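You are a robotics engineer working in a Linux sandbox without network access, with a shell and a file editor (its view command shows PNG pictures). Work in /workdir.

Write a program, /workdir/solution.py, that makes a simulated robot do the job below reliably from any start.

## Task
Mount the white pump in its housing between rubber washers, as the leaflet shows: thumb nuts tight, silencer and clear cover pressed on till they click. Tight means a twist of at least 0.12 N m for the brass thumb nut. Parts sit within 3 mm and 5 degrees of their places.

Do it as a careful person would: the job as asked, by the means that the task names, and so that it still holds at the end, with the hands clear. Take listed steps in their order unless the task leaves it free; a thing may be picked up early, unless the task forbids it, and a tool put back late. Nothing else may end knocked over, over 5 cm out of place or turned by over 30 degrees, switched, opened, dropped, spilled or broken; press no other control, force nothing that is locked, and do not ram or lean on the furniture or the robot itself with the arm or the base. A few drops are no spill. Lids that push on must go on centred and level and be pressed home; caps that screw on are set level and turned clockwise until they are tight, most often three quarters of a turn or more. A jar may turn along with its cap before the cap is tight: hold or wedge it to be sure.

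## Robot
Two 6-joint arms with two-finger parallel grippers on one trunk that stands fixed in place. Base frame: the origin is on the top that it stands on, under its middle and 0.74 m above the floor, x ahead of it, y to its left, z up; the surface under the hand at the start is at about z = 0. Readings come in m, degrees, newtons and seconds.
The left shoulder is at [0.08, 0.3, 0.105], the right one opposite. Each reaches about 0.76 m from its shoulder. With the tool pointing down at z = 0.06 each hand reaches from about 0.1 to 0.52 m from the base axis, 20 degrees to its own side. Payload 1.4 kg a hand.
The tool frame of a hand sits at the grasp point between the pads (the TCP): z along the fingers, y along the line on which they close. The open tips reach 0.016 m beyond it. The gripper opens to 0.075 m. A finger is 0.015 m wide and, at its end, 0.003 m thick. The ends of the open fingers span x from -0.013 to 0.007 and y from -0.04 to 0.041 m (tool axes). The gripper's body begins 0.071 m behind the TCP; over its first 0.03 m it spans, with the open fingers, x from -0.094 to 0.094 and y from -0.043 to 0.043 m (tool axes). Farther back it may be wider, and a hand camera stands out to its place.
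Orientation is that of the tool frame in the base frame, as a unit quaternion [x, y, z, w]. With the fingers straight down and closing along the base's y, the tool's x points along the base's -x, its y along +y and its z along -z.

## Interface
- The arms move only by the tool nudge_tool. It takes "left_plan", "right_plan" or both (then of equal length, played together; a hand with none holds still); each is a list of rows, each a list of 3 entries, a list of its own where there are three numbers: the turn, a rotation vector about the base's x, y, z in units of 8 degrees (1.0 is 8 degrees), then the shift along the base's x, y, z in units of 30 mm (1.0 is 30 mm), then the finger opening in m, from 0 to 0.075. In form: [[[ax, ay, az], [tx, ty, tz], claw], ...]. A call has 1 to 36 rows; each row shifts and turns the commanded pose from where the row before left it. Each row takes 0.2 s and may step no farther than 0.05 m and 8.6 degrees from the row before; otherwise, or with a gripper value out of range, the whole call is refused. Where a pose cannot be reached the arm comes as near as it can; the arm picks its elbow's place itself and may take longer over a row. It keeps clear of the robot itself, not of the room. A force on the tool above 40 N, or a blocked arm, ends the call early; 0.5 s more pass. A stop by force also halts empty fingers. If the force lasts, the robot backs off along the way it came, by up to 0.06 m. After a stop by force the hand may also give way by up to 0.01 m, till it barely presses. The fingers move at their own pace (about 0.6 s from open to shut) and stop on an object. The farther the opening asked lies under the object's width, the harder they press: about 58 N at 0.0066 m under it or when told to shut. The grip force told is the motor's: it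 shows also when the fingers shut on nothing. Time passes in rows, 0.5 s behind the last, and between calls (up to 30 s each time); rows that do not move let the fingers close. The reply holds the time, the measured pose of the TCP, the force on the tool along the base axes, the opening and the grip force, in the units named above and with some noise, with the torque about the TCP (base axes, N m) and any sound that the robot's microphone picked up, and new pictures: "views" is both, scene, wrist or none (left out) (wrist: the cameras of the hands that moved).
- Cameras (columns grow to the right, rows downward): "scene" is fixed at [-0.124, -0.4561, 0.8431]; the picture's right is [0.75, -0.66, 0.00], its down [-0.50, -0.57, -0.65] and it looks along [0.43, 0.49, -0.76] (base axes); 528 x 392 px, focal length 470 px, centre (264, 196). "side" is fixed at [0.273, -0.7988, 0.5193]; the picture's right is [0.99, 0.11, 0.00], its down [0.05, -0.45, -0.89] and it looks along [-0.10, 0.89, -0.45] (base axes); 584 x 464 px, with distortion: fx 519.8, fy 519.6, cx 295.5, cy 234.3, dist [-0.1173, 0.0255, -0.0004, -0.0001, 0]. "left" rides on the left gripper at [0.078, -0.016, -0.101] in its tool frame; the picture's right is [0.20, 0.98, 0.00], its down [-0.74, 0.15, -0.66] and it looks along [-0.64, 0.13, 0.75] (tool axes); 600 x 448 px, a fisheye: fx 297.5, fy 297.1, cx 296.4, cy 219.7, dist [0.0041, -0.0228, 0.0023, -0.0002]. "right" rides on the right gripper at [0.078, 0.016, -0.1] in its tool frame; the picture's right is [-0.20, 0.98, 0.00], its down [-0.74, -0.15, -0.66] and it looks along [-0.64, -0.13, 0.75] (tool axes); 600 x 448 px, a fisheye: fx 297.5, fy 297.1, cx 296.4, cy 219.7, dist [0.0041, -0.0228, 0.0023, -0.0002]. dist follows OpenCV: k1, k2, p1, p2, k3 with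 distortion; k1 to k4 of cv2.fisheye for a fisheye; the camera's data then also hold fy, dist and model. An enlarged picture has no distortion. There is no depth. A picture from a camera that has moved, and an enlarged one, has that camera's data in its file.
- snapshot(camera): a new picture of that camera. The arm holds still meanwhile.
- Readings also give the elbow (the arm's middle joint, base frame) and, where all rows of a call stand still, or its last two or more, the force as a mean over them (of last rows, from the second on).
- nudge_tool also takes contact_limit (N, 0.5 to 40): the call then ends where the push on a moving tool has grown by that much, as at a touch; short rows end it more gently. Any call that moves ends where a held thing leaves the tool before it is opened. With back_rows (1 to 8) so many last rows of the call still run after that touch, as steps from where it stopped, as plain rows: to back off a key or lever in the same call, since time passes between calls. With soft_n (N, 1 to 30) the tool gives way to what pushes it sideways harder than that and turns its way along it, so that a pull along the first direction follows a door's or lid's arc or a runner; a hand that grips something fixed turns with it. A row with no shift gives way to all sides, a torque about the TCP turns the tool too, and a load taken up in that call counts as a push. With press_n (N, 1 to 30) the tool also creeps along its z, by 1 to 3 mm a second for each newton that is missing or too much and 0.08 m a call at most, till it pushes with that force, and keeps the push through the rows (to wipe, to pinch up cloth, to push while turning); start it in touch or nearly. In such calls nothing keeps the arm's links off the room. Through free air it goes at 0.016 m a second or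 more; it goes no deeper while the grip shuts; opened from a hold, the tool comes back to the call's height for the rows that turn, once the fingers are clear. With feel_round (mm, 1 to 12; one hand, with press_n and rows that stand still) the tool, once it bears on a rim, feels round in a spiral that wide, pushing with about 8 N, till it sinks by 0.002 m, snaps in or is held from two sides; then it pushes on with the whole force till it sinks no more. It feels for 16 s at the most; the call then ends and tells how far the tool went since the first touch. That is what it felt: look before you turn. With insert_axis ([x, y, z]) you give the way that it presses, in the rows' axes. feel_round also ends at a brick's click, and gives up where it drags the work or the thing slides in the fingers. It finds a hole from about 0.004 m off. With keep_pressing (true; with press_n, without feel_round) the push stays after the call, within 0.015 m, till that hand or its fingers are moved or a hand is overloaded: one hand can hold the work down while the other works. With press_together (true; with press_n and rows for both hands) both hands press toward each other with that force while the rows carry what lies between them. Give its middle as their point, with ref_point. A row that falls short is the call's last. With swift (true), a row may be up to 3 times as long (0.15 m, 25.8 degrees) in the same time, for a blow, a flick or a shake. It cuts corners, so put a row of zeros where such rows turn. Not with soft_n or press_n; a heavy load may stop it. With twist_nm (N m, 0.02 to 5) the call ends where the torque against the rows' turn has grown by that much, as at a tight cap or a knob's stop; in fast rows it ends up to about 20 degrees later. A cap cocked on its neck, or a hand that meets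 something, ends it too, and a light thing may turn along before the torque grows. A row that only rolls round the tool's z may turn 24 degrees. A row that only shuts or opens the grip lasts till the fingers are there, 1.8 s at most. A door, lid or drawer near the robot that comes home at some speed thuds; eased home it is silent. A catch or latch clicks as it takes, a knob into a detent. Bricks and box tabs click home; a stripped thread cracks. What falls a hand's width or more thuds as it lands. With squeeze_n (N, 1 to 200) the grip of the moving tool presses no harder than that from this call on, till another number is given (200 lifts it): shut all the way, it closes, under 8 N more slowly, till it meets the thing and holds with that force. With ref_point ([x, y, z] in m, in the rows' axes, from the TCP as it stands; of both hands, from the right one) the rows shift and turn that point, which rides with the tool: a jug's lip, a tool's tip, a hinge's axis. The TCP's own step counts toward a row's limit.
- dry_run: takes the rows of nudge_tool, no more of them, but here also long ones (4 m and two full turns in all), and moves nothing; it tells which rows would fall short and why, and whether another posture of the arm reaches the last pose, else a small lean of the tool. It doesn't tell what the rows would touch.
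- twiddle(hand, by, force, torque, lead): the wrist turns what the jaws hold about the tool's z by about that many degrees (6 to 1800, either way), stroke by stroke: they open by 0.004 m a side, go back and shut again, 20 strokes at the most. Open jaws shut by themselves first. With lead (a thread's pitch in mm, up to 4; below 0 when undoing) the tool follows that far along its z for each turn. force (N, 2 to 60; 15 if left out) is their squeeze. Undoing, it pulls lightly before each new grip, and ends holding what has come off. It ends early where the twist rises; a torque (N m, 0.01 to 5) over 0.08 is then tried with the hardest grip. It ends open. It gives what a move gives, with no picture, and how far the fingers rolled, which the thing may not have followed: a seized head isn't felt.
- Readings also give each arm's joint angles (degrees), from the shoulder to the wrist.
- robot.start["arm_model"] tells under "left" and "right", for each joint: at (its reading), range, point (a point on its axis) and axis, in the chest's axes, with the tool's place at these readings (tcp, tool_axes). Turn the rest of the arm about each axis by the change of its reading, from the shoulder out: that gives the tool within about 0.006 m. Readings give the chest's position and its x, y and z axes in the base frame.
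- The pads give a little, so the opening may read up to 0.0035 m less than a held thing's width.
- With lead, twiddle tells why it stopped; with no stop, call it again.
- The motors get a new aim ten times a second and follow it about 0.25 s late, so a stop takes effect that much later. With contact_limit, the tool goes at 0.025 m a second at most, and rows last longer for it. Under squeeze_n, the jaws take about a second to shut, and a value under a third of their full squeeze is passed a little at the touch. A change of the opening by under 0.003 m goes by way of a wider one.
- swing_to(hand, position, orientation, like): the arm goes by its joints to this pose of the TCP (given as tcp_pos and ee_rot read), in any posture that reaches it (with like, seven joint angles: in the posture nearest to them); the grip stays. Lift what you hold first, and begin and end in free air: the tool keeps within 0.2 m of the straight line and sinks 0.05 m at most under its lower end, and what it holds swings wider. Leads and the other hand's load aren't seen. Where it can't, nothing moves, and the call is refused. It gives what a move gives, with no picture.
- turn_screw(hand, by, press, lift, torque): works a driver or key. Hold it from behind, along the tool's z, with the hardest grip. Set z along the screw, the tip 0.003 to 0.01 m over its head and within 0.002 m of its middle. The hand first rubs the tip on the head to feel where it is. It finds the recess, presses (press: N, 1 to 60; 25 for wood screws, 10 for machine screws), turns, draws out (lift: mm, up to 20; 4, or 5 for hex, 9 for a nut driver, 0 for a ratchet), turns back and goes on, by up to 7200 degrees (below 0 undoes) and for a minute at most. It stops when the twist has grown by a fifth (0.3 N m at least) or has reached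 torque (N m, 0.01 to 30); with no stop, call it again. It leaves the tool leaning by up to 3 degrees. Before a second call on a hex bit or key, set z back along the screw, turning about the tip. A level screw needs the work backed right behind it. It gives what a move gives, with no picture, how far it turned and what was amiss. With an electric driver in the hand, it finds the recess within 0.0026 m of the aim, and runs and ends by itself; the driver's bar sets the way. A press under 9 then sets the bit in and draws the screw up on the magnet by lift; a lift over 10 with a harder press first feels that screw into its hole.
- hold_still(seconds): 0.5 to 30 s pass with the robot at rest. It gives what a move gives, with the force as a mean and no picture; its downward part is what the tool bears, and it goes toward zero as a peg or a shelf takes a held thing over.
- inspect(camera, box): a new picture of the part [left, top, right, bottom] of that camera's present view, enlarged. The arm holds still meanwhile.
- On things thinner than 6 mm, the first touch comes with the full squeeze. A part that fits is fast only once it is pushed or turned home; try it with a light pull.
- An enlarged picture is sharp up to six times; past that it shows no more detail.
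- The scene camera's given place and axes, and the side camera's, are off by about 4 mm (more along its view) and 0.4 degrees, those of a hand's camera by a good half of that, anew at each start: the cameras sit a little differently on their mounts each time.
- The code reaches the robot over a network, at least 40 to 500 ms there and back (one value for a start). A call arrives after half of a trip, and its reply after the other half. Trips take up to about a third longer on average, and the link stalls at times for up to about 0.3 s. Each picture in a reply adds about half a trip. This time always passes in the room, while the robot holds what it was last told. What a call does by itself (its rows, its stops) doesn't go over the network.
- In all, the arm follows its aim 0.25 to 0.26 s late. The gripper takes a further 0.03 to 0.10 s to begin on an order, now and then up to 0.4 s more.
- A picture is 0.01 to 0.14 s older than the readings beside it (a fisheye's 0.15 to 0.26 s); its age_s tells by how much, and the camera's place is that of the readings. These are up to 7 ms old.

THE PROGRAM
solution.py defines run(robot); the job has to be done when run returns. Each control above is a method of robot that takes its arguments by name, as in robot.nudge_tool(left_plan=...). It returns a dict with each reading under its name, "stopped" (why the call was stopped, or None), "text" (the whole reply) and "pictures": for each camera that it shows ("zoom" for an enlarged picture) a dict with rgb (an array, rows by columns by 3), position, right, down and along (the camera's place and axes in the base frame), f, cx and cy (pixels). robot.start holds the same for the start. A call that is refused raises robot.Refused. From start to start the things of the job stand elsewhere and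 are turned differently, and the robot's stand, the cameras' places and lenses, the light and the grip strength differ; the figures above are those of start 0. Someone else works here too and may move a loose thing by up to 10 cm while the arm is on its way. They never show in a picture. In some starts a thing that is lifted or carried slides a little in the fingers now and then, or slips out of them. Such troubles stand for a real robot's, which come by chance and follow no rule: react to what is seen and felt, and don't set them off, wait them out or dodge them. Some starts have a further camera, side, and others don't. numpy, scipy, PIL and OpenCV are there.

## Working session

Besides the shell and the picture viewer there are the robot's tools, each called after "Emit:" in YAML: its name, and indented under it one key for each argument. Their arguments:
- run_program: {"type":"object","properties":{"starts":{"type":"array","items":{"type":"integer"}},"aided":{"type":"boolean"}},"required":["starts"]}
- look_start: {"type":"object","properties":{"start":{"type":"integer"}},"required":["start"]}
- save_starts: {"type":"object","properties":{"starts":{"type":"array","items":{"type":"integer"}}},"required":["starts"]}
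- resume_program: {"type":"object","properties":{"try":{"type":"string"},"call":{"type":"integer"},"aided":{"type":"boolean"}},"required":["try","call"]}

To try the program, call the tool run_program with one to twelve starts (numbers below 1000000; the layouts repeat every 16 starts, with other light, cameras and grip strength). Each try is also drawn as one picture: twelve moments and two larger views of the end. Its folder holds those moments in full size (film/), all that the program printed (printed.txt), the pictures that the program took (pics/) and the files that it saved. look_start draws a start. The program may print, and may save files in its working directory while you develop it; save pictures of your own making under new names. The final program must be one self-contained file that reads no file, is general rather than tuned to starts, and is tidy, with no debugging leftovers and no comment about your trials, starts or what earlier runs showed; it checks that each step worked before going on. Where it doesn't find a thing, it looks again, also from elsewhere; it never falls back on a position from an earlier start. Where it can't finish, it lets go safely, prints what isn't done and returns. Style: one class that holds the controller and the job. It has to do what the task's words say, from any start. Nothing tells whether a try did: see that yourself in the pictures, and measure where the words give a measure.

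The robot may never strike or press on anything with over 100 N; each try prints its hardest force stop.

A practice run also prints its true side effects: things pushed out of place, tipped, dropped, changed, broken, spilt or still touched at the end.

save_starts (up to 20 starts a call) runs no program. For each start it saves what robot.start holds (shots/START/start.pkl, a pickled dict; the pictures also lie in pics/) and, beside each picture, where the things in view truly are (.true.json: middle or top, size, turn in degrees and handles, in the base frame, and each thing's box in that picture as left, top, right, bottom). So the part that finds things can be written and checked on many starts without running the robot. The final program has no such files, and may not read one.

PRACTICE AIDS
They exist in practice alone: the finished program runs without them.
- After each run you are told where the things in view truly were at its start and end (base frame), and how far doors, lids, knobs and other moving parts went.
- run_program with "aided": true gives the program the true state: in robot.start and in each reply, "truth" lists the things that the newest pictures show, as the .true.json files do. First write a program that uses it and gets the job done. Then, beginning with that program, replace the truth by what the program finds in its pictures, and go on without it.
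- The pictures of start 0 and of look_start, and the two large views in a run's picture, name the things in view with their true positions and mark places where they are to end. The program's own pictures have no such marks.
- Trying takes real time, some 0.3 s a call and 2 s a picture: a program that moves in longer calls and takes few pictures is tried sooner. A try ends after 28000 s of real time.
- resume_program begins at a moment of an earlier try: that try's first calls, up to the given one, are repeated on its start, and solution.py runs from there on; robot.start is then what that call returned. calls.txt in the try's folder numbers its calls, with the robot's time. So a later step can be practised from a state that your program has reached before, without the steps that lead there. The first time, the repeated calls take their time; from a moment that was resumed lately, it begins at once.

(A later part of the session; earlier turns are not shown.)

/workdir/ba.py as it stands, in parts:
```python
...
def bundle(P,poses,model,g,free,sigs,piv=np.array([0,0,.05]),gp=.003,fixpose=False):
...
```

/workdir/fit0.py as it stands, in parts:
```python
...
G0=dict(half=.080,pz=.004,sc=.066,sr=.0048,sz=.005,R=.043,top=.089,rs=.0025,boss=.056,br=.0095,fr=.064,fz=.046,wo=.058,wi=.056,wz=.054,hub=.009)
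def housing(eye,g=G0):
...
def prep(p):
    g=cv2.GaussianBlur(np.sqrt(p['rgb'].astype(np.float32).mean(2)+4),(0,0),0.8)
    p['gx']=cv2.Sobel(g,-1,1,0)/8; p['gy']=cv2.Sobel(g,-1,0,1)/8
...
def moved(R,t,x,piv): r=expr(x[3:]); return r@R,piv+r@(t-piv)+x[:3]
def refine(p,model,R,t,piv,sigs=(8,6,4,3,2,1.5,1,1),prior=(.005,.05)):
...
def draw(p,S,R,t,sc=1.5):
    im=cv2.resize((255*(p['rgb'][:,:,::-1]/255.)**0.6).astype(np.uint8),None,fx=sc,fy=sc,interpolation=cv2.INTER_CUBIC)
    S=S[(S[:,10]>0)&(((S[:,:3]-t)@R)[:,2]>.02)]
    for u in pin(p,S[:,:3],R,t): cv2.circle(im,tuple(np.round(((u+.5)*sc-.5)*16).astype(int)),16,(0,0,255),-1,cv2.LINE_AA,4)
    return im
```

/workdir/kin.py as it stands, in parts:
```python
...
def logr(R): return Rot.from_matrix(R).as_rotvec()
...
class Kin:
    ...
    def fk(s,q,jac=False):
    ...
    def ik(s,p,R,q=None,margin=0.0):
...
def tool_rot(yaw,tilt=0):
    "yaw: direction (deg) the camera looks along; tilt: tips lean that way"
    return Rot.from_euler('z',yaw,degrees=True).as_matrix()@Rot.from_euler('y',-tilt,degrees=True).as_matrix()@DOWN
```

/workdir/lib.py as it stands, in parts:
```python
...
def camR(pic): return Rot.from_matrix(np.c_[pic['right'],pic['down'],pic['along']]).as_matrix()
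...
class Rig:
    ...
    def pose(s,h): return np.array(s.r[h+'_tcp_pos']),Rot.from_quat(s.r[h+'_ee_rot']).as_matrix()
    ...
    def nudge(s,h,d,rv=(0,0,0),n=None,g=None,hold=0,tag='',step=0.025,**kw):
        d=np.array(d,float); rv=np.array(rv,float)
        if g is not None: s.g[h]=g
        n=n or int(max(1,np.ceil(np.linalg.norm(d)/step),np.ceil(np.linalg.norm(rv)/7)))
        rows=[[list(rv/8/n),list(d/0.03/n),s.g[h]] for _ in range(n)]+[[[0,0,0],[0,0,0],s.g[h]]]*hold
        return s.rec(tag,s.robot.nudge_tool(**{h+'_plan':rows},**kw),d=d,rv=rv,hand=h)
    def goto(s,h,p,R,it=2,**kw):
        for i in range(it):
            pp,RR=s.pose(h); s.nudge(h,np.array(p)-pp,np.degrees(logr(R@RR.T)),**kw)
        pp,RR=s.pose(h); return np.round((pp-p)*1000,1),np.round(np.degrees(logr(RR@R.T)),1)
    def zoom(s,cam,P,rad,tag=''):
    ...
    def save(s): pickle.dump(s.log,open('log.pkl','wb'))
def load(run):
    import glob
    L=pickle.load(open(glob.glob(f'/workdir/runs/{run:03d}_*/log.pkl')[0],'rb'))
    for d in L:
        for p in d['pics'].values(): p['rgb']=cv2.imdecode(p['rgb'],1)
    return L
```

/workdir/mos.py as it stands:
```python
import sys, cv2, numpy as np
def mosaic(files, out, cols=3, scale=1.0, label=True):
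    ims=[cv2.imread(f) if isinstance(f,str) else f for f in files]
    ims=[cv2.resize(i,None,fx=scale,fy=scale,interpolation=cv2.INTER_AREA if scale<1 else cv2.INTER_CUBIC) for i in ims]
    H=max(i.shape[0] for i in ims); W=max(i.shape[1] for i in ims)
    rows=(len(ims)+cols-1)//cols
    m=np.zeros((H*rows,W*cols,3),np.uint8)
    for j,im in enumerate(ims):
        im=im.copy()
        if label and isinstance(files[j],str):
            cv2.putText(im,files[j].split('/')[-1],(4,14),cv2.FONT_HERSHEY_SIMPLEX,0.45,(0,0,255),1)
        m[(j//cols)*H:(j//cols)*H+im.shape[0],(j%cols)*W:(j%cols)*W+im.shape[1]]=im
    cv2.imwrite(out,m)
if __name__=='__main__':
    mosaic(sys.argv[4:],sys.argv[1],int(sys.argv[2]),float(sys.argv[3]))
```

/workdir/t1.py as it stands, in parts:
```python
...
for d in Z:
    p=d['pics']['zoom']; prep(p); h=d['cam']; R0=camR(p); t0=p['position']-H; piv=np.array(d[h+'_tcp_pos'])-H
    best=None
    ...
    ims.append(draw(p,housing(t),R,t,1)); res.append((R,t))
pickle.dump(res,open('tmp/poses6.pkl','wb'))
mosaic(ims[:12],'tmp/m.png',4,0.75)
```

View /workdir/tmp/m.png

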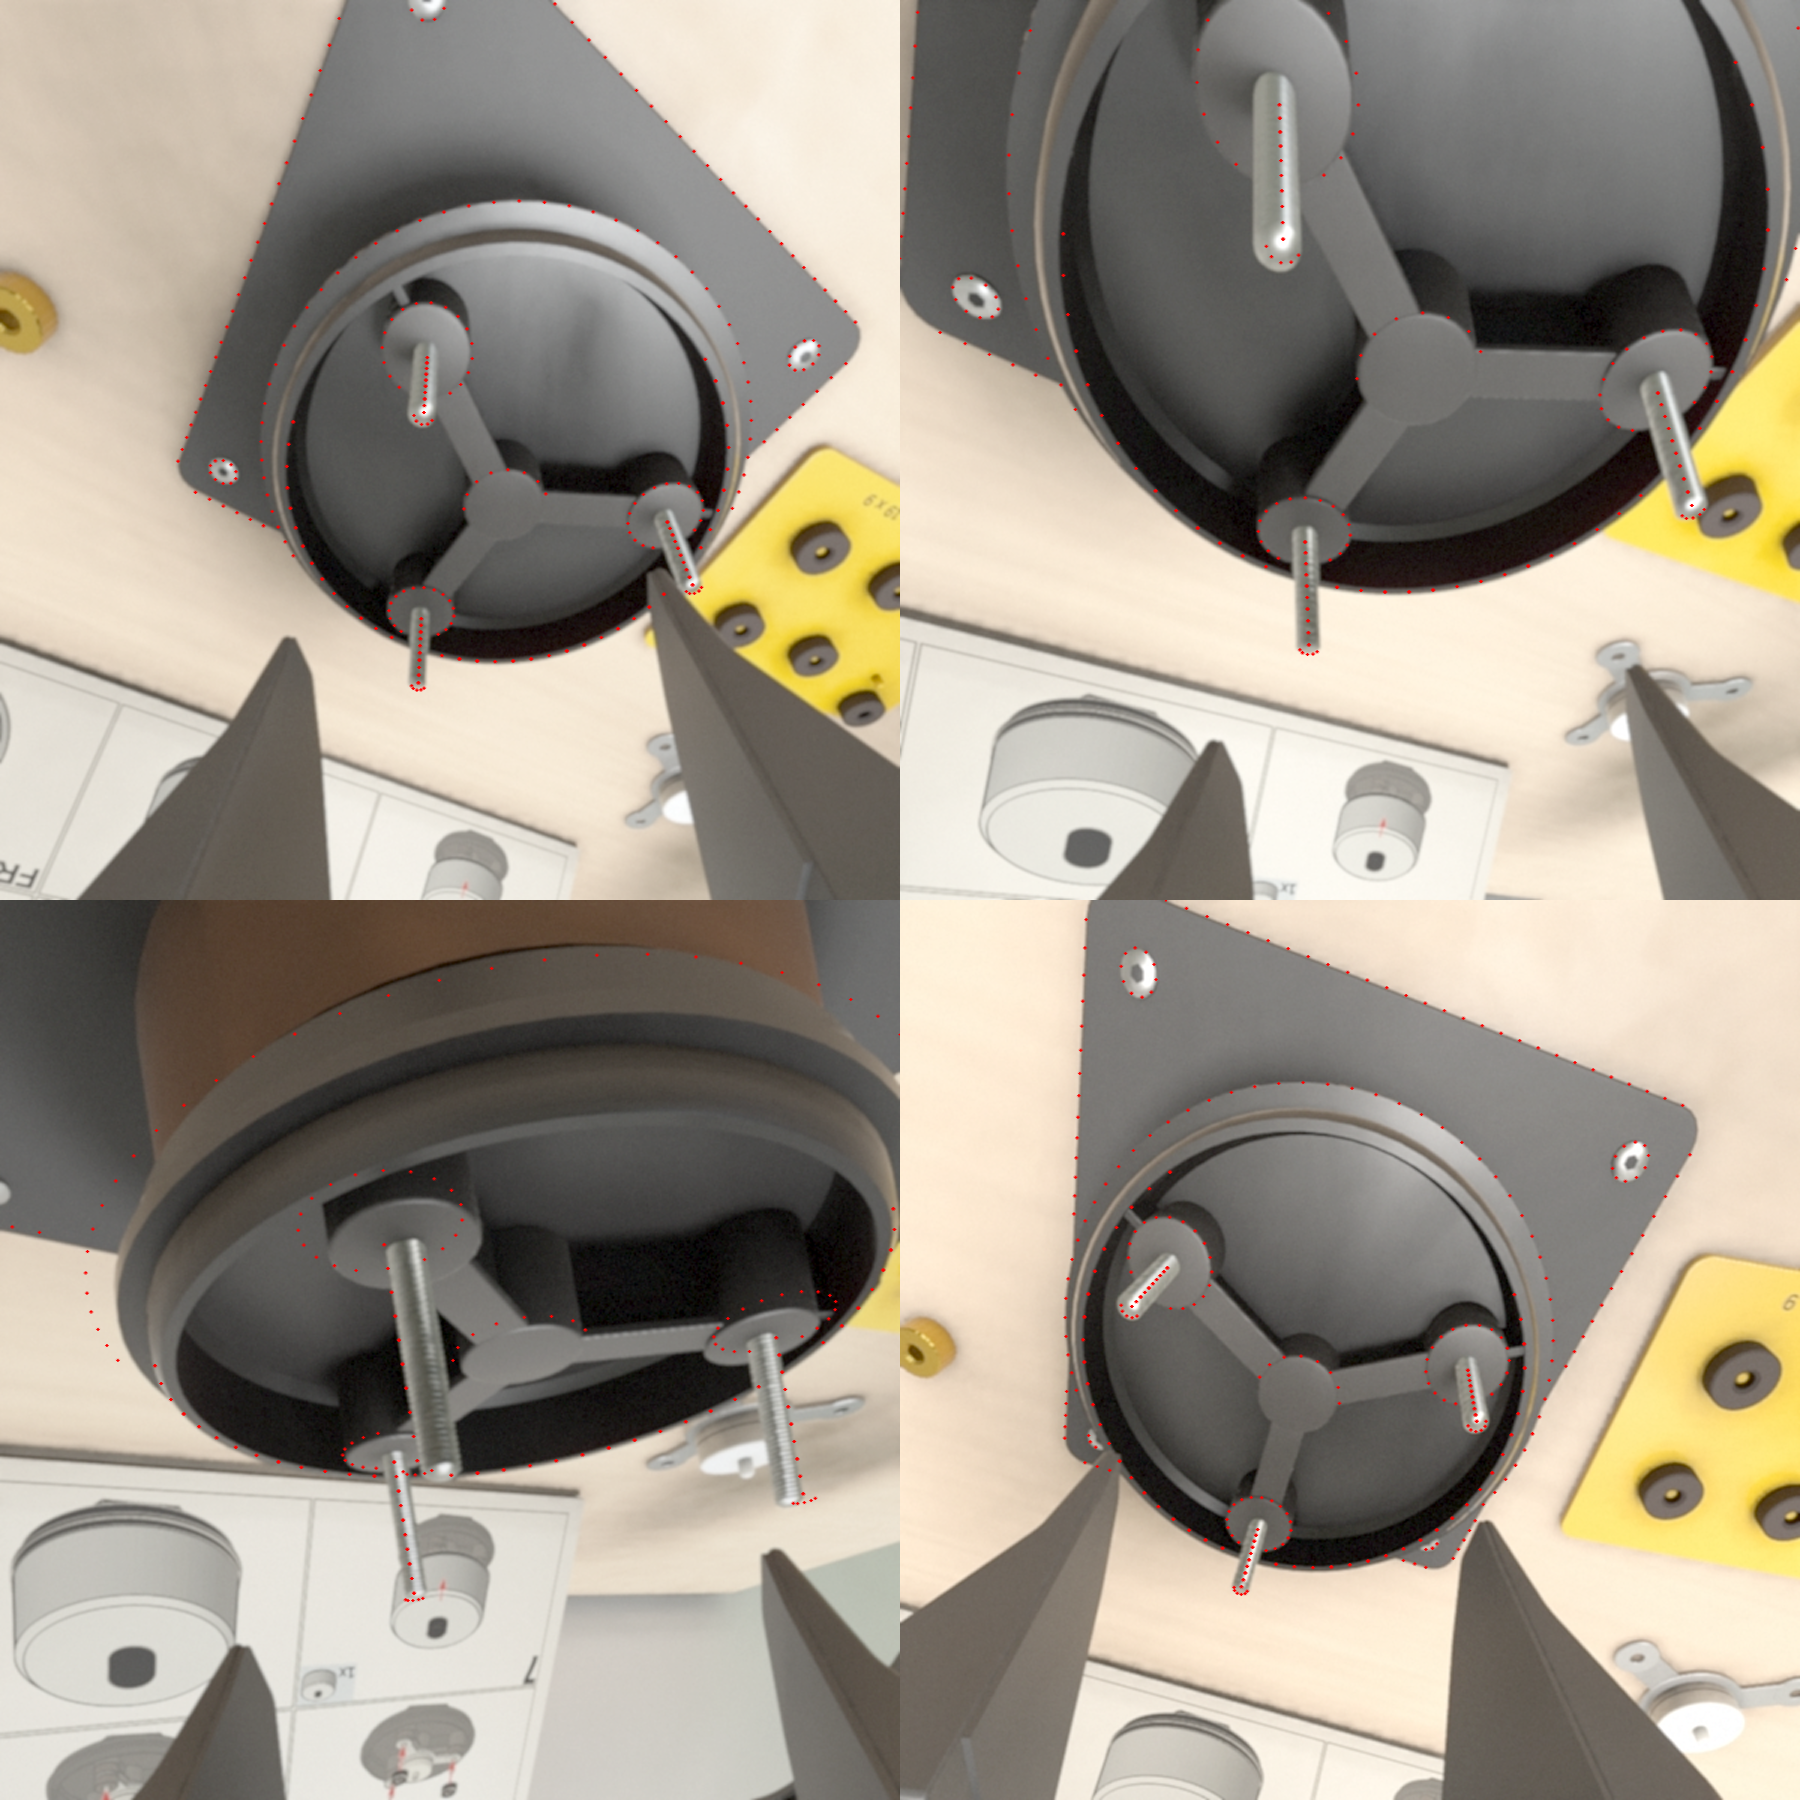

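```bash
cd /workdir; cat > t2.py <<'EOF'
from ba import *
L=load(6); Z=[d for d in L if 'zoom' in d['pics'] and d['cam'] in('left','right')]
P=[d['pics']['zoom'] for d in Z]
for p in P: prep(p)
g=dict(G0,boss=.059,br=.010,fz=.051,wi=.056,wo=.058,wz=.059,hub=.011,sr=.0043,sz=.0055)
H=np.array([.32,-.02,0]); rs=np.random.RandomState(0); poses=pickle.load(open('tmp/poses6.pkl','rb'))
for rnd in range(3):
    for i,(d,p) in enumerate(zip(Z,P)):
        piv=np.array(d[d['cam']+'_tcp_pos'])-H; best=None
        for k in range(12):
            o=refine(p,lambda e:housing(e,g),*moved(*poses[i],rs.randn(6)*np.repeat([.002,.015],3)*(k>0),piv),piv,(8,6,4,3,2,1.5,1,1)[(k==0)*3:])
            if best is None or o[2]>best[2]: best=o
        poses[i]=best[:2]
    g,poses=bundle(P,poses,housing,g,[k for k in g if k not in('half','pz','rs','wo','wi')],(3,3,2,2,2))
    g,poses=bundle(P,poses,housing,g,[k for k in g if k not in('half',)],(1.5,1.5,1,1,1))
pickle.dump((g,poses),open('tmp/poses6b.pkl','wb'))
mosaic([draw(P[i],housing(poses[i][1],g),*poses[i],1.25) for i in (1,5,7,9)],'tmp/m.png',2,1)
EOF
time python3 t2.py
```

```text
0.732 {'sc': '65.94±0.05', 'sr': '4.29±0.04', 'sz': '5.76±0.11', 'R': '42.70±0.03', 'top': '89.16±0.10', 'boss': '59.00±0.08', 'br': '9.79±0.02', 'fr': '63.67±0.04', 'fz': '51.62±0.09', 'wz': '58.90±0.07', 'hub': '10.90±0.07'}
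0.69 {'pz': '4.01±0.14', 'sc': '66.14±0.03', 'sr': '4.36±0.02', 'sz': '5.70±0.13', 'R': '42.99±0.02', 'top': '89.14±0.14', 'rs': '2.50±0.01', 'boss': '58.91±0.14', 'br': '9.87±0.01', 'fr': '64.05±0.02', 'fz': '51.62±0.14', 'wo': '58.70±0.03', 'wi': '56.71±0.02', 'wz': '58.38±0.14', 'hub': '11.02±0.04'}
0.734 {'sc': '66.10±0.05', 'sr': '4.30±0.04', 'sz': '5.66±0.11', 'R': '42.96±0.03', 'top': '89.10±0.10', 'boss': '58.86±0.08', 'br': '9.85±0.02', 'fr': '64.00±0.04', 'fz': '51.51±0.09', 'wz': '58.48±0.07', 'hub': '10.98±0.07'}
0.689 {'pz': '4.01±0.14', 'sc': '66.14±0.03', 'sr': '4.36±0.02', 'sz': '5.70±0.13', 'R': '42.99±0.02', 'top': '89.15±0.14', 'rs': '2.50±0.01', 'boss': '58.91±0.14', 'br': '9.87±0.01', 'fr': '64.05±0.02', 'fz': '51.62±0.14', 'wo': '58.70±0.03', 'wi': '56.71±0.02', 'wz': '58.38±0.14', 'hub': '11.02±0.04'}
0.734 {'sc': '66.10±0.05', 'sr': '4.30±0.04', 'sz': '5.66±0.11', 'R': '42.97±0.03', 'top': '89.10±0.10', 'boss': '58.86±0.08', 'br': '9.85±0.02', 'fr': '64.00±0.04', 'fz': '51.51±0.09', 'wz': '58.48±0.07', 'hub': '10.98±0.07'}
0.689 {'pz': '4.01±0.14', 'sc': '66.14±0.03', 'sr': '4.36±0.02', 'sz': '5.70±0.13', 'R': '42.99±0.02', 'top': '89.15±0.14', 'rs': '2.50±0.01', 'boss': '58.91±0.14', 'br': '9.87±0.01', 'fr': '64.05±0.02', 'fz': '51.63±0.14', 'wo': '58.70±0.03', 'wi': '56.71±0.02', 'wz': '58.39±0.14', 'hub': '11.02±0.04'}
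real	0m51.435s
user	0m52.062s
sys	0m0.140s
```

View /workdir/tmp/m.png

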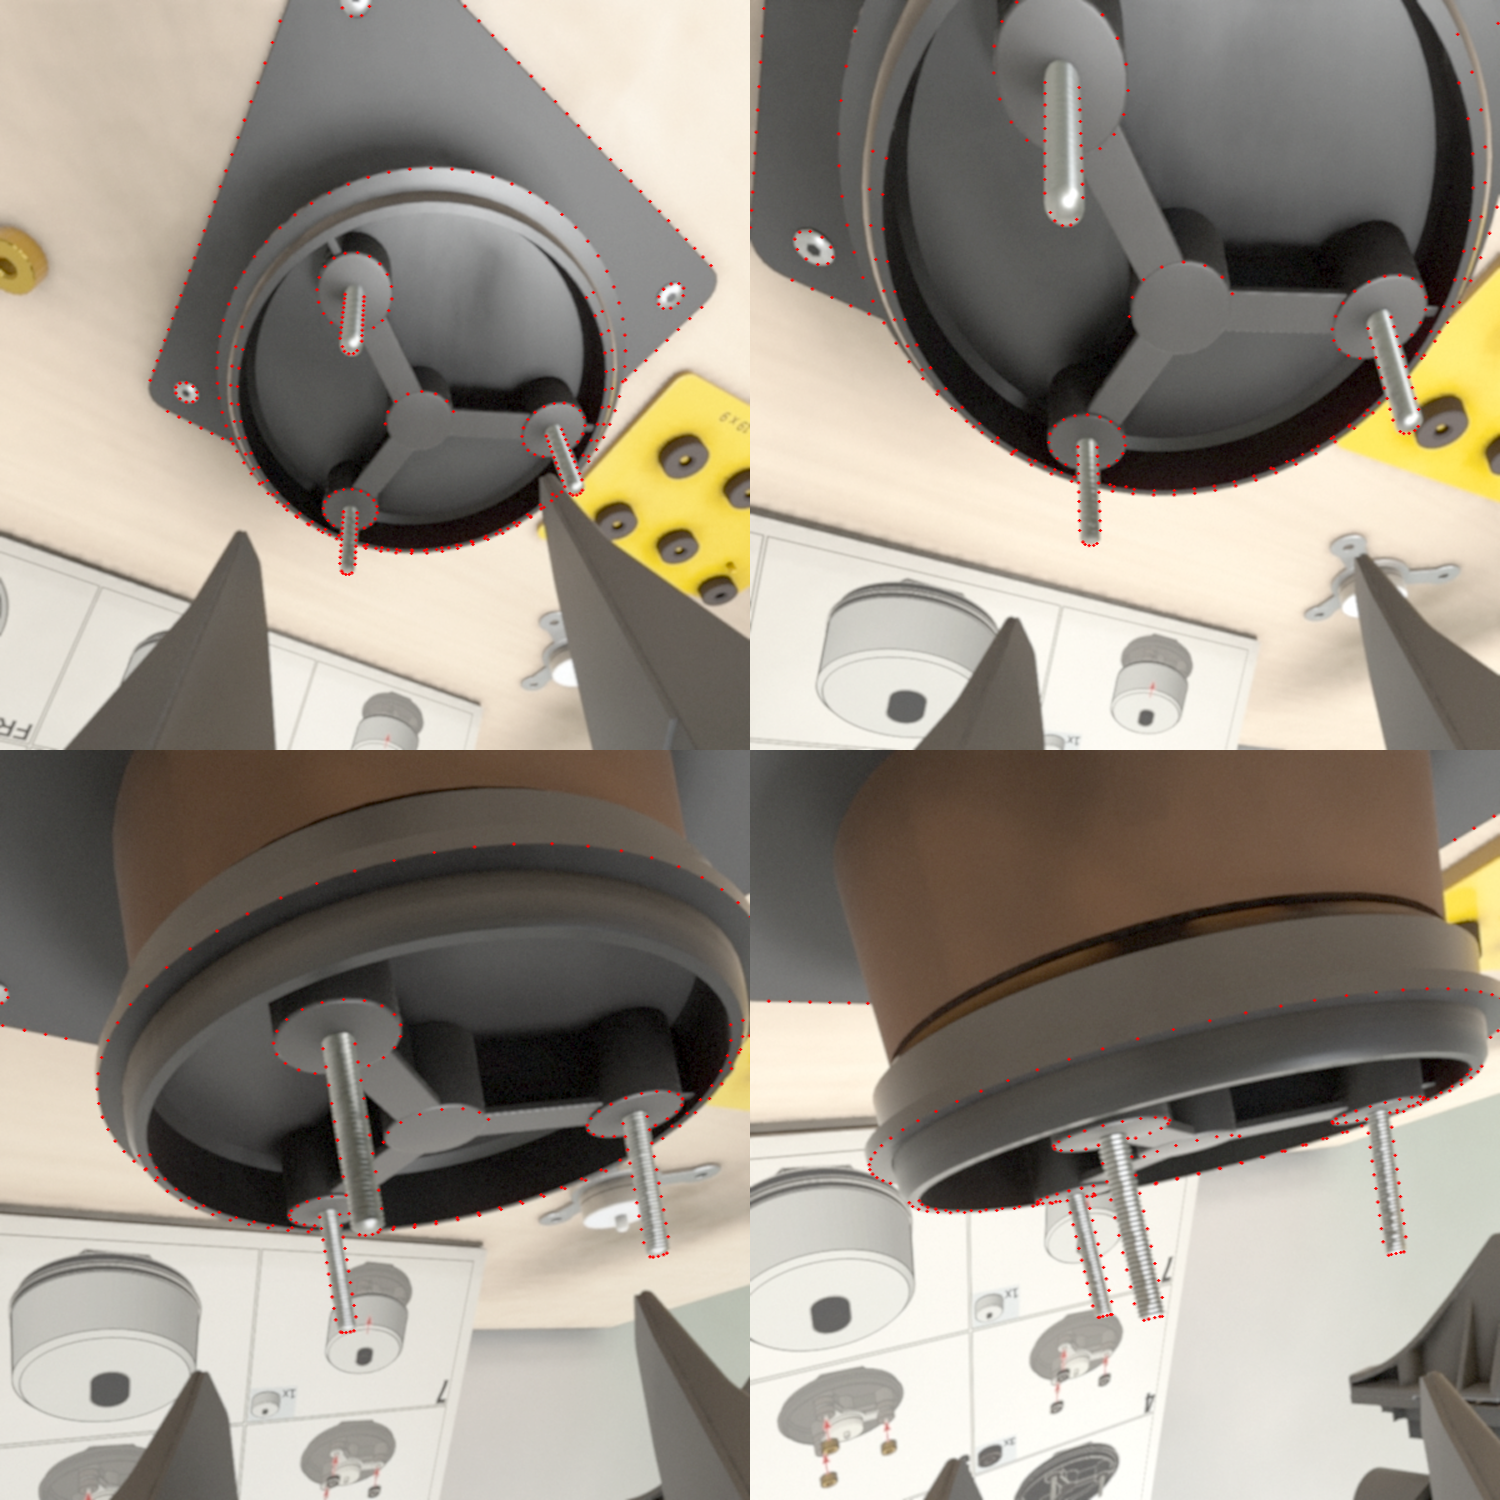

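```bash
cd /workdir
cat > t3.py <<'EOF'
from ba import *
from scipy.optimize import least_squares
L=load(6); Z=[d for d in L if 'zoom' in d['pics'] and d['cam'] in('left','right')]
g,poses=pickle.load(open('tmp/poses6b.pkl','rb')); H=np.array([.32,-.02,0]); s=pickle.load(open('shots/2/start.pkl','rb'))
D={'left':[],'right':[]}
for d,(R,t) in zip(Z,poses):
    p=d['pics']['zoom']; h=d['cam']; R0=camR(p); t0=p['position']-H; piv=np.array(d[h+'_tcp_pos'])-H
    r=R@R0.T; Rt=Rot.from_quat(d[h+'_ee_rot']).as_matrix()
    dp=r@(piv-t0)+t-piv
    print(h,'dp',np.round(dp*1000,1),'rot',np.round(np.degrees(logr(r)),2),'tool',np.round(np.degrees(Rt.T@logr(r)),2),d[h+'_joint angles'],d[h+'_ft_force'])
    D[h].append((np.radians(d[h+'_joint angles']),dp,logr(r)))
for h in D:
    k=Kin(s,h); A=[];b=[]
    for q,dp,w in D[h]:
        p,R,J,P=k.fk(q[k.use],True)
        A.append(np.c_[J,np.r_[R,0*R],np.r_[0*R,R]]*np.array([1,1,1,.2,.2,.2])[:,None]); b.append(np.r_[dp,.2*w])
    A=np.vstack(A); b=np.concatenate(b)
    x=np.linalg.solve(A.T@A/.0005**2+np.diag(1/np.r_[[.05]*6,[.003]*3,[.005]*3]**2),A.T@b/.0005**2)
    print(h,np.round(np.degrees(x[:6]),2),np.round(x[6:9]*1000,1),np.round(np.degrees(x[9:]),2))
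    r=(b-A@x).reshape(-1,6); print(np.round(np.c_[r[:,:3]*1000,np.degrees(r[:,3:]/.2)],2))
EOF
python3 t3.py
```

```text
right dp [  4.4 -11.3  -5.5] rot [-2.9  1.1 -0. ] tool [ 1.24  2.82 -0.3 ] [47.0, 21.1, 0.0, 71.0, 73.1, 90.1, 2.2] [-5.1, -5.2, -5.5]
right dp [  4.6 -10.6  -4.5] rot [-2.93  1.12  0.15] tool [ 1.24  2.87 -0.34] [46.8, 25.4, 0.0, 72.7, 72.0, 89.8, 1.8] [-1.8, -1.8, -1.2]
right dp [  1.6 -10.   -5.8] rot [-2.81  1.18  0.41] tool [ 2.76  1.24 -0.6 ] [42.3, 22.1, 0.0, 77.6, 70.4, 89.2, 42.6] [0.4, 0.8, 0.3]
right dp [  6.1 -10.5  -4.8] rot [-3.1   1.19 -0.03] tool [-1.19  3.09 -0.17] [51.4, 23.0, 0.0, 76.7, 70.7, 90.6, -38.5] [1.1, 2.9, -2.0]
right dp [ 3.8 -9.7 -8.9] rot [-3.02  1.23  0.11] tool [ 1.05  3.01 -0.69] [46.7, 12.2, 0.0, 91.9, 45.7, 90.2, 1.6] [1.4, 2.9, 1.1]
right dp [ 3.7 -9.9 -8.6] rot [-2.87  1.11  0.14] tool [ 1.01  2.83 -0.71] [46.7, 12.2, 0.0, 91.9, 45.7, 90.2, 1.6] [1.4, 2.9, 1.1]
right dp [  6.1  -9.1 -12.5] rot [-2.8   1.17  0.02] tool [ 0.77  2.82 -0.83] [47.0, -15.9, 0.0, 129.6, 15.9, 90.0, 2.4] [0.7, 1.8, 2.0]
right dp [  6.1  -9.1 -12.4] rot [-2.9   1.22 -0.27] tool [ 1.01  2.92 -0.67] [47.0, -15.9, 0.0, 129.6, 15.9, 90.0, 2.4] [0.7, 1.8, 2.0]
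right dp [  8.9  -7.  -15.1] rot [-2.67  1.29 -0.29] tool [ 0.68  2.81 -0.69] [47.0, -39.0, 0.0, 156.0, -7.3, 89.2, 2.3] [1.1, 0.4, 0.4]
right dp [  8.6  -7.  -15. ] rot [-2.7   1.33 -0.53] tool [ 0.91  2.85 -0.6 ] [47.0, -39.0, 0.0, 156.0, -7.3, 89.2, 2.3] [1.1, 0.4, 0.4]
right dp [  4.4 -10.6  -8.5] rot [-2.85  1.12 -0.12] tool [ 1.12  2.81 -0.49] [47.1, 8.0, 0.0, 81.0, 60.9, 90.5, 2.0] [6.6, 4.2, 4.0]
right dp [  4.2 -10.6  -8.5] rot [-2.81  1.04 -0.09] tool [ 1.14  2.73 -0.52] [47.1, 8.0, 0.0, 81.0, 60.9, 90.5, 2.0] [6.6, 4.2, 4.0]
left dp [ 1.8  9.5 -3.4] rot [0.61 4.03 3.89] tool [ 1.29  3.17 -4.48] [50.2, 28.9, 0.0, 59.2, 76.5, 89.8, 5.1] [-2.0, 2.8, -2.2]
left dp [ 1.8  9.  -3.2] rot [0.88 3.95 4.05] tool [ 1.46  3.34 -4.42] [50.1, 34.0, 0.0, 60.1, 76.4, 89.7, 5.2] [-1.1, 0.0, 1.0]
left dp [ 4.   9.3 -2.2] rot [0.61 3.89 3.94] tool [-1.06  3.35 -4.32] [46.2, 29.5, 0.0, 67.3, 73.5, 89.3, 46.2] [1.1, -1.0, 0.2]
left dp [-0.5 10.5 -5.3] rot [1.11 4.15 4.24] tool [ 3.54  1.59 -4.63] [54.6, 31.0, 0.0, 64.5, 74.7, 90.4, -35.3] [4.9, -5.3, 3.1]
left dp [ 0.8  8.8 -6.7] rot [0.34 4.84 2.64] tool [ 1.42  3.51 -4.03] [50.0, 19.2, 0.0, 83.2, 47.9, 90.0, 5.0] [-0.1, 0.6, -0.8]
left dp [ 0.7  8.9 -6.5] rot [0.24 4.72 2.64] tool [ 1.41  3.35 -4.01] [50.0, 19.2, 0.0, 83.2, 47.9, 90.0, 5.0] [-0.1, 0.6, -0.8]
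left dp [ 0.4  8.2 -8.6] rot [0.08 5.11 1.14] tool [ 1.26  3.43 -3.76] [50.0, -9.0, 0.0, 124.1, 14.7, 89.1, 5.8] [1.0, -3.1, 0.7]
left dp [ 0.6  8.1 -8.7] rot [0.09 5.13 1.09] tool [ 1.3   3.46 -3.72] [50.0, -9.0, 0.0, 124.1, 14.7, 89.1, 5.8] [1.0, -3.1, 0.7]
left dp [  0.6   7.  -10.7] rot [ 0.14  5.02 -0.5 ] tool [ 1.36  3.39 -3.49] [50.6, -28.8, 0.0, 151.9, -13.4, 88.6, 6.8] [-1.3, -0.2, 1.9]
left dp [  1.2   6.5 -10.9] rot [ 0.15  5.04 -0.53] tool [ 1.39  3.42 -3.48] [50.6, -28.8, 0.0, 151.9, -13.4, 88.6, 6.8] [-1.3, -0.2, 1.9]
left dp [ 0.9  8.8 -6.1] rot [0.09 4.79 2.83] tool [ 1.44  3.25 -4.28] [50.1, 15.1, 0.0, 72.5, 62.4, 89.6, 5.2] [-5.1, 8.3, -6.8]
left dp [ 1.2  9.1 -5.8] rot [0.15 4.72 2.88] tool [ 1.33  3.24 -4.28] [50.1, 15.1, 0.0, 72.5, 62.4, 89.6, 5.2] [-5.1, 8.3, -6.8]
left [-1.62  1.22 -0.34  2.4  -1.73  2.74] [-2.5  1.7 -2.6] [ 0.8   0.02 -0.04]
[[ 0.78  0.65  0.91  0.17 -0.47  0.26]
 [ 1.   -0.14  0.46  0.29 -0.38  0.1 ]
 [ 2.29 -0.73  1.13  0.52  0.02 -0.04]
 [ 0.1   1.43 -0.3  -0.3  -0.3   0.28]
 [-0.34 -1.06 -0.02  0.17  0.04 -0.14]
 [-0.48 -0.9   0.26  0.07 -0.09 -0.14]
 [ 0.08 -0.2  -0.54  0.    0.15 -0.32]
 [ 0.3  -0.34 -0.57  0.02  0.17 -0.37]
 [ 0.18  0.27 -1.08 -0.18  0.27 -0.68]
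 [ 0.78 -0.23 -1.25 -0.16  0.29 -0.71]
 [-0.42  0.29  0.14 -0.09 -0.03  0.06]
 [-0.12  0.56  0.44 -0.04 -0.09  0.12]]
right [-0.37  1.39 -0.74  2.02  1.47 -0.86] [ 1.6 -3.1  1.1] [-0.7   0.22  0.01]
[[ 1.    0.34  2.08 -0.15 -0.16 -0.25]
 [ 1.6   1.52  2.43 -0.23 -0.19 -0.18]
 [ 2.09  1.73  2.47 -0.53  0.08  0.1 ]
 [ 0.4  -0.49  1.    0.22  0.07 -0.3 ]
 [-0.26  1.52  1.05 -0.18  0.04  0.14]
 [-0.4   1.28  1.25 -0.03 -0.07  0.17]
 [ 0.88  0.24 -1.99  0.07  0.05  0.45]
 [ 0.82  0.26 -1.9  -0.03  0.1   0.16]
 [ 2.09  0.35 -4.37  0.14  0.11  0.52]
 [ 1.86  0.38 -4.31  0.11  0.15  0.27]
 [-0.08 -0.07  0.81 -0.01 -0.04 -0.09]
 [-0.32 -0.13  0.8   0.03 -0.12 -0.06]]
```

```bash
cd /workdir; cat > solution.py <<'EOF'
import sys; sys.path.insert(0,'/workdir')
from lib import *
def run(robot):
    g=Rig(robot); H=np.array([0.32,-0.02,0.05])
    try:
        for h,sg in(('right',1),('left',-1)):
            g.goto(h,[0.28,-0.36*sg,0.09],tool_rot(0,0),it=1)
            for w in(0.075,0.045,0.019,0.0):
                g.nudge(h,[0,0,0],g=w,n=4)
                p,R=g.pose(h); g.zoom(h,p+R@[0,0,0.0],0.055,f'fing{w}')
                if w in(0.075,): 
                    for s in(-1,1): g.zoom(h,p+R@[0,s*w/2,0.01],0.02,f'tip{w}')
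                if w==0.019: g.zoom(h,p+R@[0,0,0.01],0.022,f'tip{w}')
            g.nudge(h,[0,0,0.05],g=0.075)
        # parts
        for name,P,h,rad in [('nut',[0.223,-0.203,0.006],'right',0.03),('sil',[0.183,-0.252,0.008],'right',0.03),('cover',[0.414,-0.275,0.05],'right',0.1),('wash',[0.327,0.155,0.01],'left',0.05),('pump',[0.442,0.198,0.012],'left',0.07)]:
            P=np.array(P); sg=1 if h=='right' else -1
            az=np.degrees(np.arctan2(P[1]+0.3*sg,P[0]-0.06))
            for dyaw,tilt in((0,0),(-40*sg,20),(30*sg,0)):
                if name in('nut','sil'): dyaw=dyaw-(70 if name=='sil' else 40)
                R=tool_rot(az+dyaw,tilt+(12 if name=='cover' else 0)); p=P+[0,0,0.055]
                if g.kin[h].ik(p,R)[1]>1e-4: print('unreach',name,dyaw,tilt); continue
                pp=g.pose(h)[0]
                if name=='cover' and pp[2]<0.09: g.nudge(h,[0,0,0.07])
                print(name,g.goto(h,p,R),g.r['stopped'])
                g.zoom(h,P+[0.0,0.0,0.004],rad,name)
        g.goto('left',[0.36,0.3,0.12],tool_rot(0,0),it=1)
        h='right'; g.nudge(h,[0,0,0.04]); p=np.array([0.31,-0.03,0.135]); R=tool_rot(45,15); g.goto(h,p,R)
        for v in ([1,1,0],[-1,-1,0],[-1,1,0],[1,-1,0],[0,0,1],[0,0,-1])*2:
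            v=np.array(v)/np.linalg.norm(v)*0.012
            g.nudge(h,v,n=1); g.nudge(h,-v,n=2,hold=1); print(np.round(v*1000),np.round((g.pose(h)[0]-p)*1000,1),g.r['right_ft_force'])
            g.zoom(h,H-[0,0,0.01],0.11,'back')
    finally: g.save()
EOF
```

```text
(no output)
```

Emit:
run_program:
  starts: [2]

```text
start 2: the program ran to its end; ended at 123 s after 112 calls; force stops 0; side effects: none; picture: runs/007_start2/film.png
truly, at the start (base frame, m): thick rubber washer middle [0.28, 0.191, 0.01], turned -82.0 degrees; thick rubber washer middle [0.286, 0.149, 0.01], turned -82.0 degrees; thick rubber washer middle [0.292, 0.108, 0.01], turned -82.0 degrees; thick rubber washer middle [0.336, 0.206, 0.01], turned -82.0 degrees; thick rubber washer middle [0.327, 0.155, 0.01], turned -82.0 degrees; thick rubber washer middle [0.333, 0.114, 0.01], turned -82.0 degrees; white pump middle [0.442, 0.198, 0.012], turned -84.0 degrees; brass thumb nut middle [0.371, -0.15, 0.006], turned -106.0 degrees; brass thumb nut middle [0.197, -0.107, 0.006], turned -55.0 degrees; brass thumb nut middle [0.223, -0.203, 0.006], turned 146.0 degrees; blue silencer middle [0.183, -0.252, 0.008], turned -96.0 degrees; clear pump cover middle [0.414, -0.275, 0.036], turned -112.0 degrees; yellow washer carrier middle [0.307, 0.152, 0.006], turned -82.0 degrees; black pump housing middle [0.32, -0.02, 0.056], turned -90.0 degrees; leaflet middle [0.614, -0.02, 0.133], turned -90.0 degrees
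truly, at the end (base frame, m): thick rubber washer middle [0.28, 0.191, 0.01], turned -82.0 degrees; thick rubber washer middle [0.286, 0.149, 0.01], turned -82.0 degrees; thick rubber washer middle [0.292, 0.108, 0.01], turned -82.0 degrees; thick rubber washer middle [0.336, 0.206, 0.01], turned -82.0 degrees; thick rubber washer middle [0.327, 0.155, 0.01], turned -82.0 degrees; thick rubber washer middle [0.333, 0.114, 0.01], turned -82.0 degrees; white pump middle [0.442, 0.198, 0.012], turned -84.0 degrees; brass thumb nut middle [0.371, -0.15, 0.006], turned -106.0 degrees; brass thumb nut middle [0.197, -0.107, 0.006], turned -55.0 degrees; brass thumb nut middle [0.151, -0.17, 0.006], turned 148.0 degrees; blue silencer middle [0.183, -0.252, 0.008], turned -96.0 degrees; clear pump cover middle [0.414, -0.275, 0.036], turned -112.0 degrees; black pump housing middle [0.32, -0.02, 0.056], turned -90.0 degrees; yellow washer carrier middle [0.307, 0.152, 0.006], turned -82.0 degrees; leaflet middle [0.614, -0.02, 0.133], turned -90.0 degrees
nut (array([-1.4, -0.8, -1.4]), array([-0.3,  0.3,  0.2])) None
nut (array([-0.9,  0.2,  0.4]), array([-0.1, -0.1,  0. ])) None
nut (array([ 0. ,  0.3, -0.3]), array([ 0.3,  0.2, -0.1])) None
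sil (array([ 0.5, -0.2,  0.8]), array([-0.1, -0.3, -0.1])) None
sil (array([-0.9,  0. , -1. ]), array([-0.1,  0.5,  0.1])) None
sil (array([-0.1, -0.1,  0.5]), array([ 0. ,  0.2, -0.2])) None
cover (array([-0.2, -0.3,  1.4]), array([ 0.1, -0.1, -0.1])) None
cover (array([-0.1,  0.1, -1.4]), array([0.2, 0.2, 0.1])) None
cover (array([ 1.1, -0.3,  1.5]), array([ 0.1, -0.5, -0. ])) None
wash (array([ 0.4, -0.3,  0.2]), array([-0.1, -0.2,  0.3])) None
wash (array([ 0. , -0.7, -0.9]), array([ 0.1, -0.1, -0.2])) None
wash (array([ 0. , -0.3,  0.3]), array([-0.1, -0.4, -0. ])) None
pump (array([-0.8, -0.9,  0.9]), array([-0.1, -0.1,  0. ])) None
pump (array([ 0.6, -0.4, -1.4]), array([-0.1,  0.2,  0. ])) None
pump (array([-1.3,  0.4,  0. ]), array([0. , 0.4, 0.2])) None
[8. 8. 0.] [-0.2  0.5 -3.4] [2.6, 1.6, 1.5]
[-8. -8.  0.] [-1.1  0.6 -0.5] [-2.7, -2.8, -1.6]
[-8.  8.  0.] [-2.2  2.4 -1. ] [-1.1, -1.9, -1.2]
[ 8. -8.  0.] [ 0.4  0.2 -1.2] [-0.4, -1.4, -0.9]
[ 0.  0. 12.] [0.7 0.7 1. ] [1.4, 0.8, 0.7]
[  0.   0. -12.] [ 0.9  0.6 -2.4] [-2.3, -1.2, -2.0]
[8. 8. 0.] [ 0.4 -0.4 -2.7] [1.9, 2.0, 1.7]
[-8. -8.  0.] [0.8 0.4 0.6] [-1.1, -1.9, -0.8]
[-8.  8.  0.] [-0.8  1.8  0.1] [-0.9, -0.1, 0.3]
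[ 8. -8.  0.] [ 0.8  0.  -0.3] [0.9, 0.9, 0.6]
[ 0.  0. 12.] [-0.5 -0.2  0.6] [2.1, 0.6, 2.5]
[  0.   0. -12.] [ 0.1  0.7 -1.4] [-1.5, -1.5, -1.8]
```

```bash
cd /workdir; python3 - <<'EOF'
from lib import *; from mos import mosaic
L=load(7); Z=[d for d in L if 'zoom' in d['pics']]
ims=[]
for j,d in enumerate(Z):
    im=(255*(d['pics']['zoom']['rgb'][:,:,::-1]/255.)**0.7).astype(np.uint8).copy(); cv2.putText(im,f'{j} {d["cam"]} {d["tag"]}',(5,20),0,0.7,(0,0,255),2); ims.append(im)
mosaic([ims[i] for i in(0,1,2,4,5,6)],'tmp/m.png',3,0.9); mosaic(ims[14:29],'tmp/m2.png',5,0.62)
EOF
```

```text
(no output)
```

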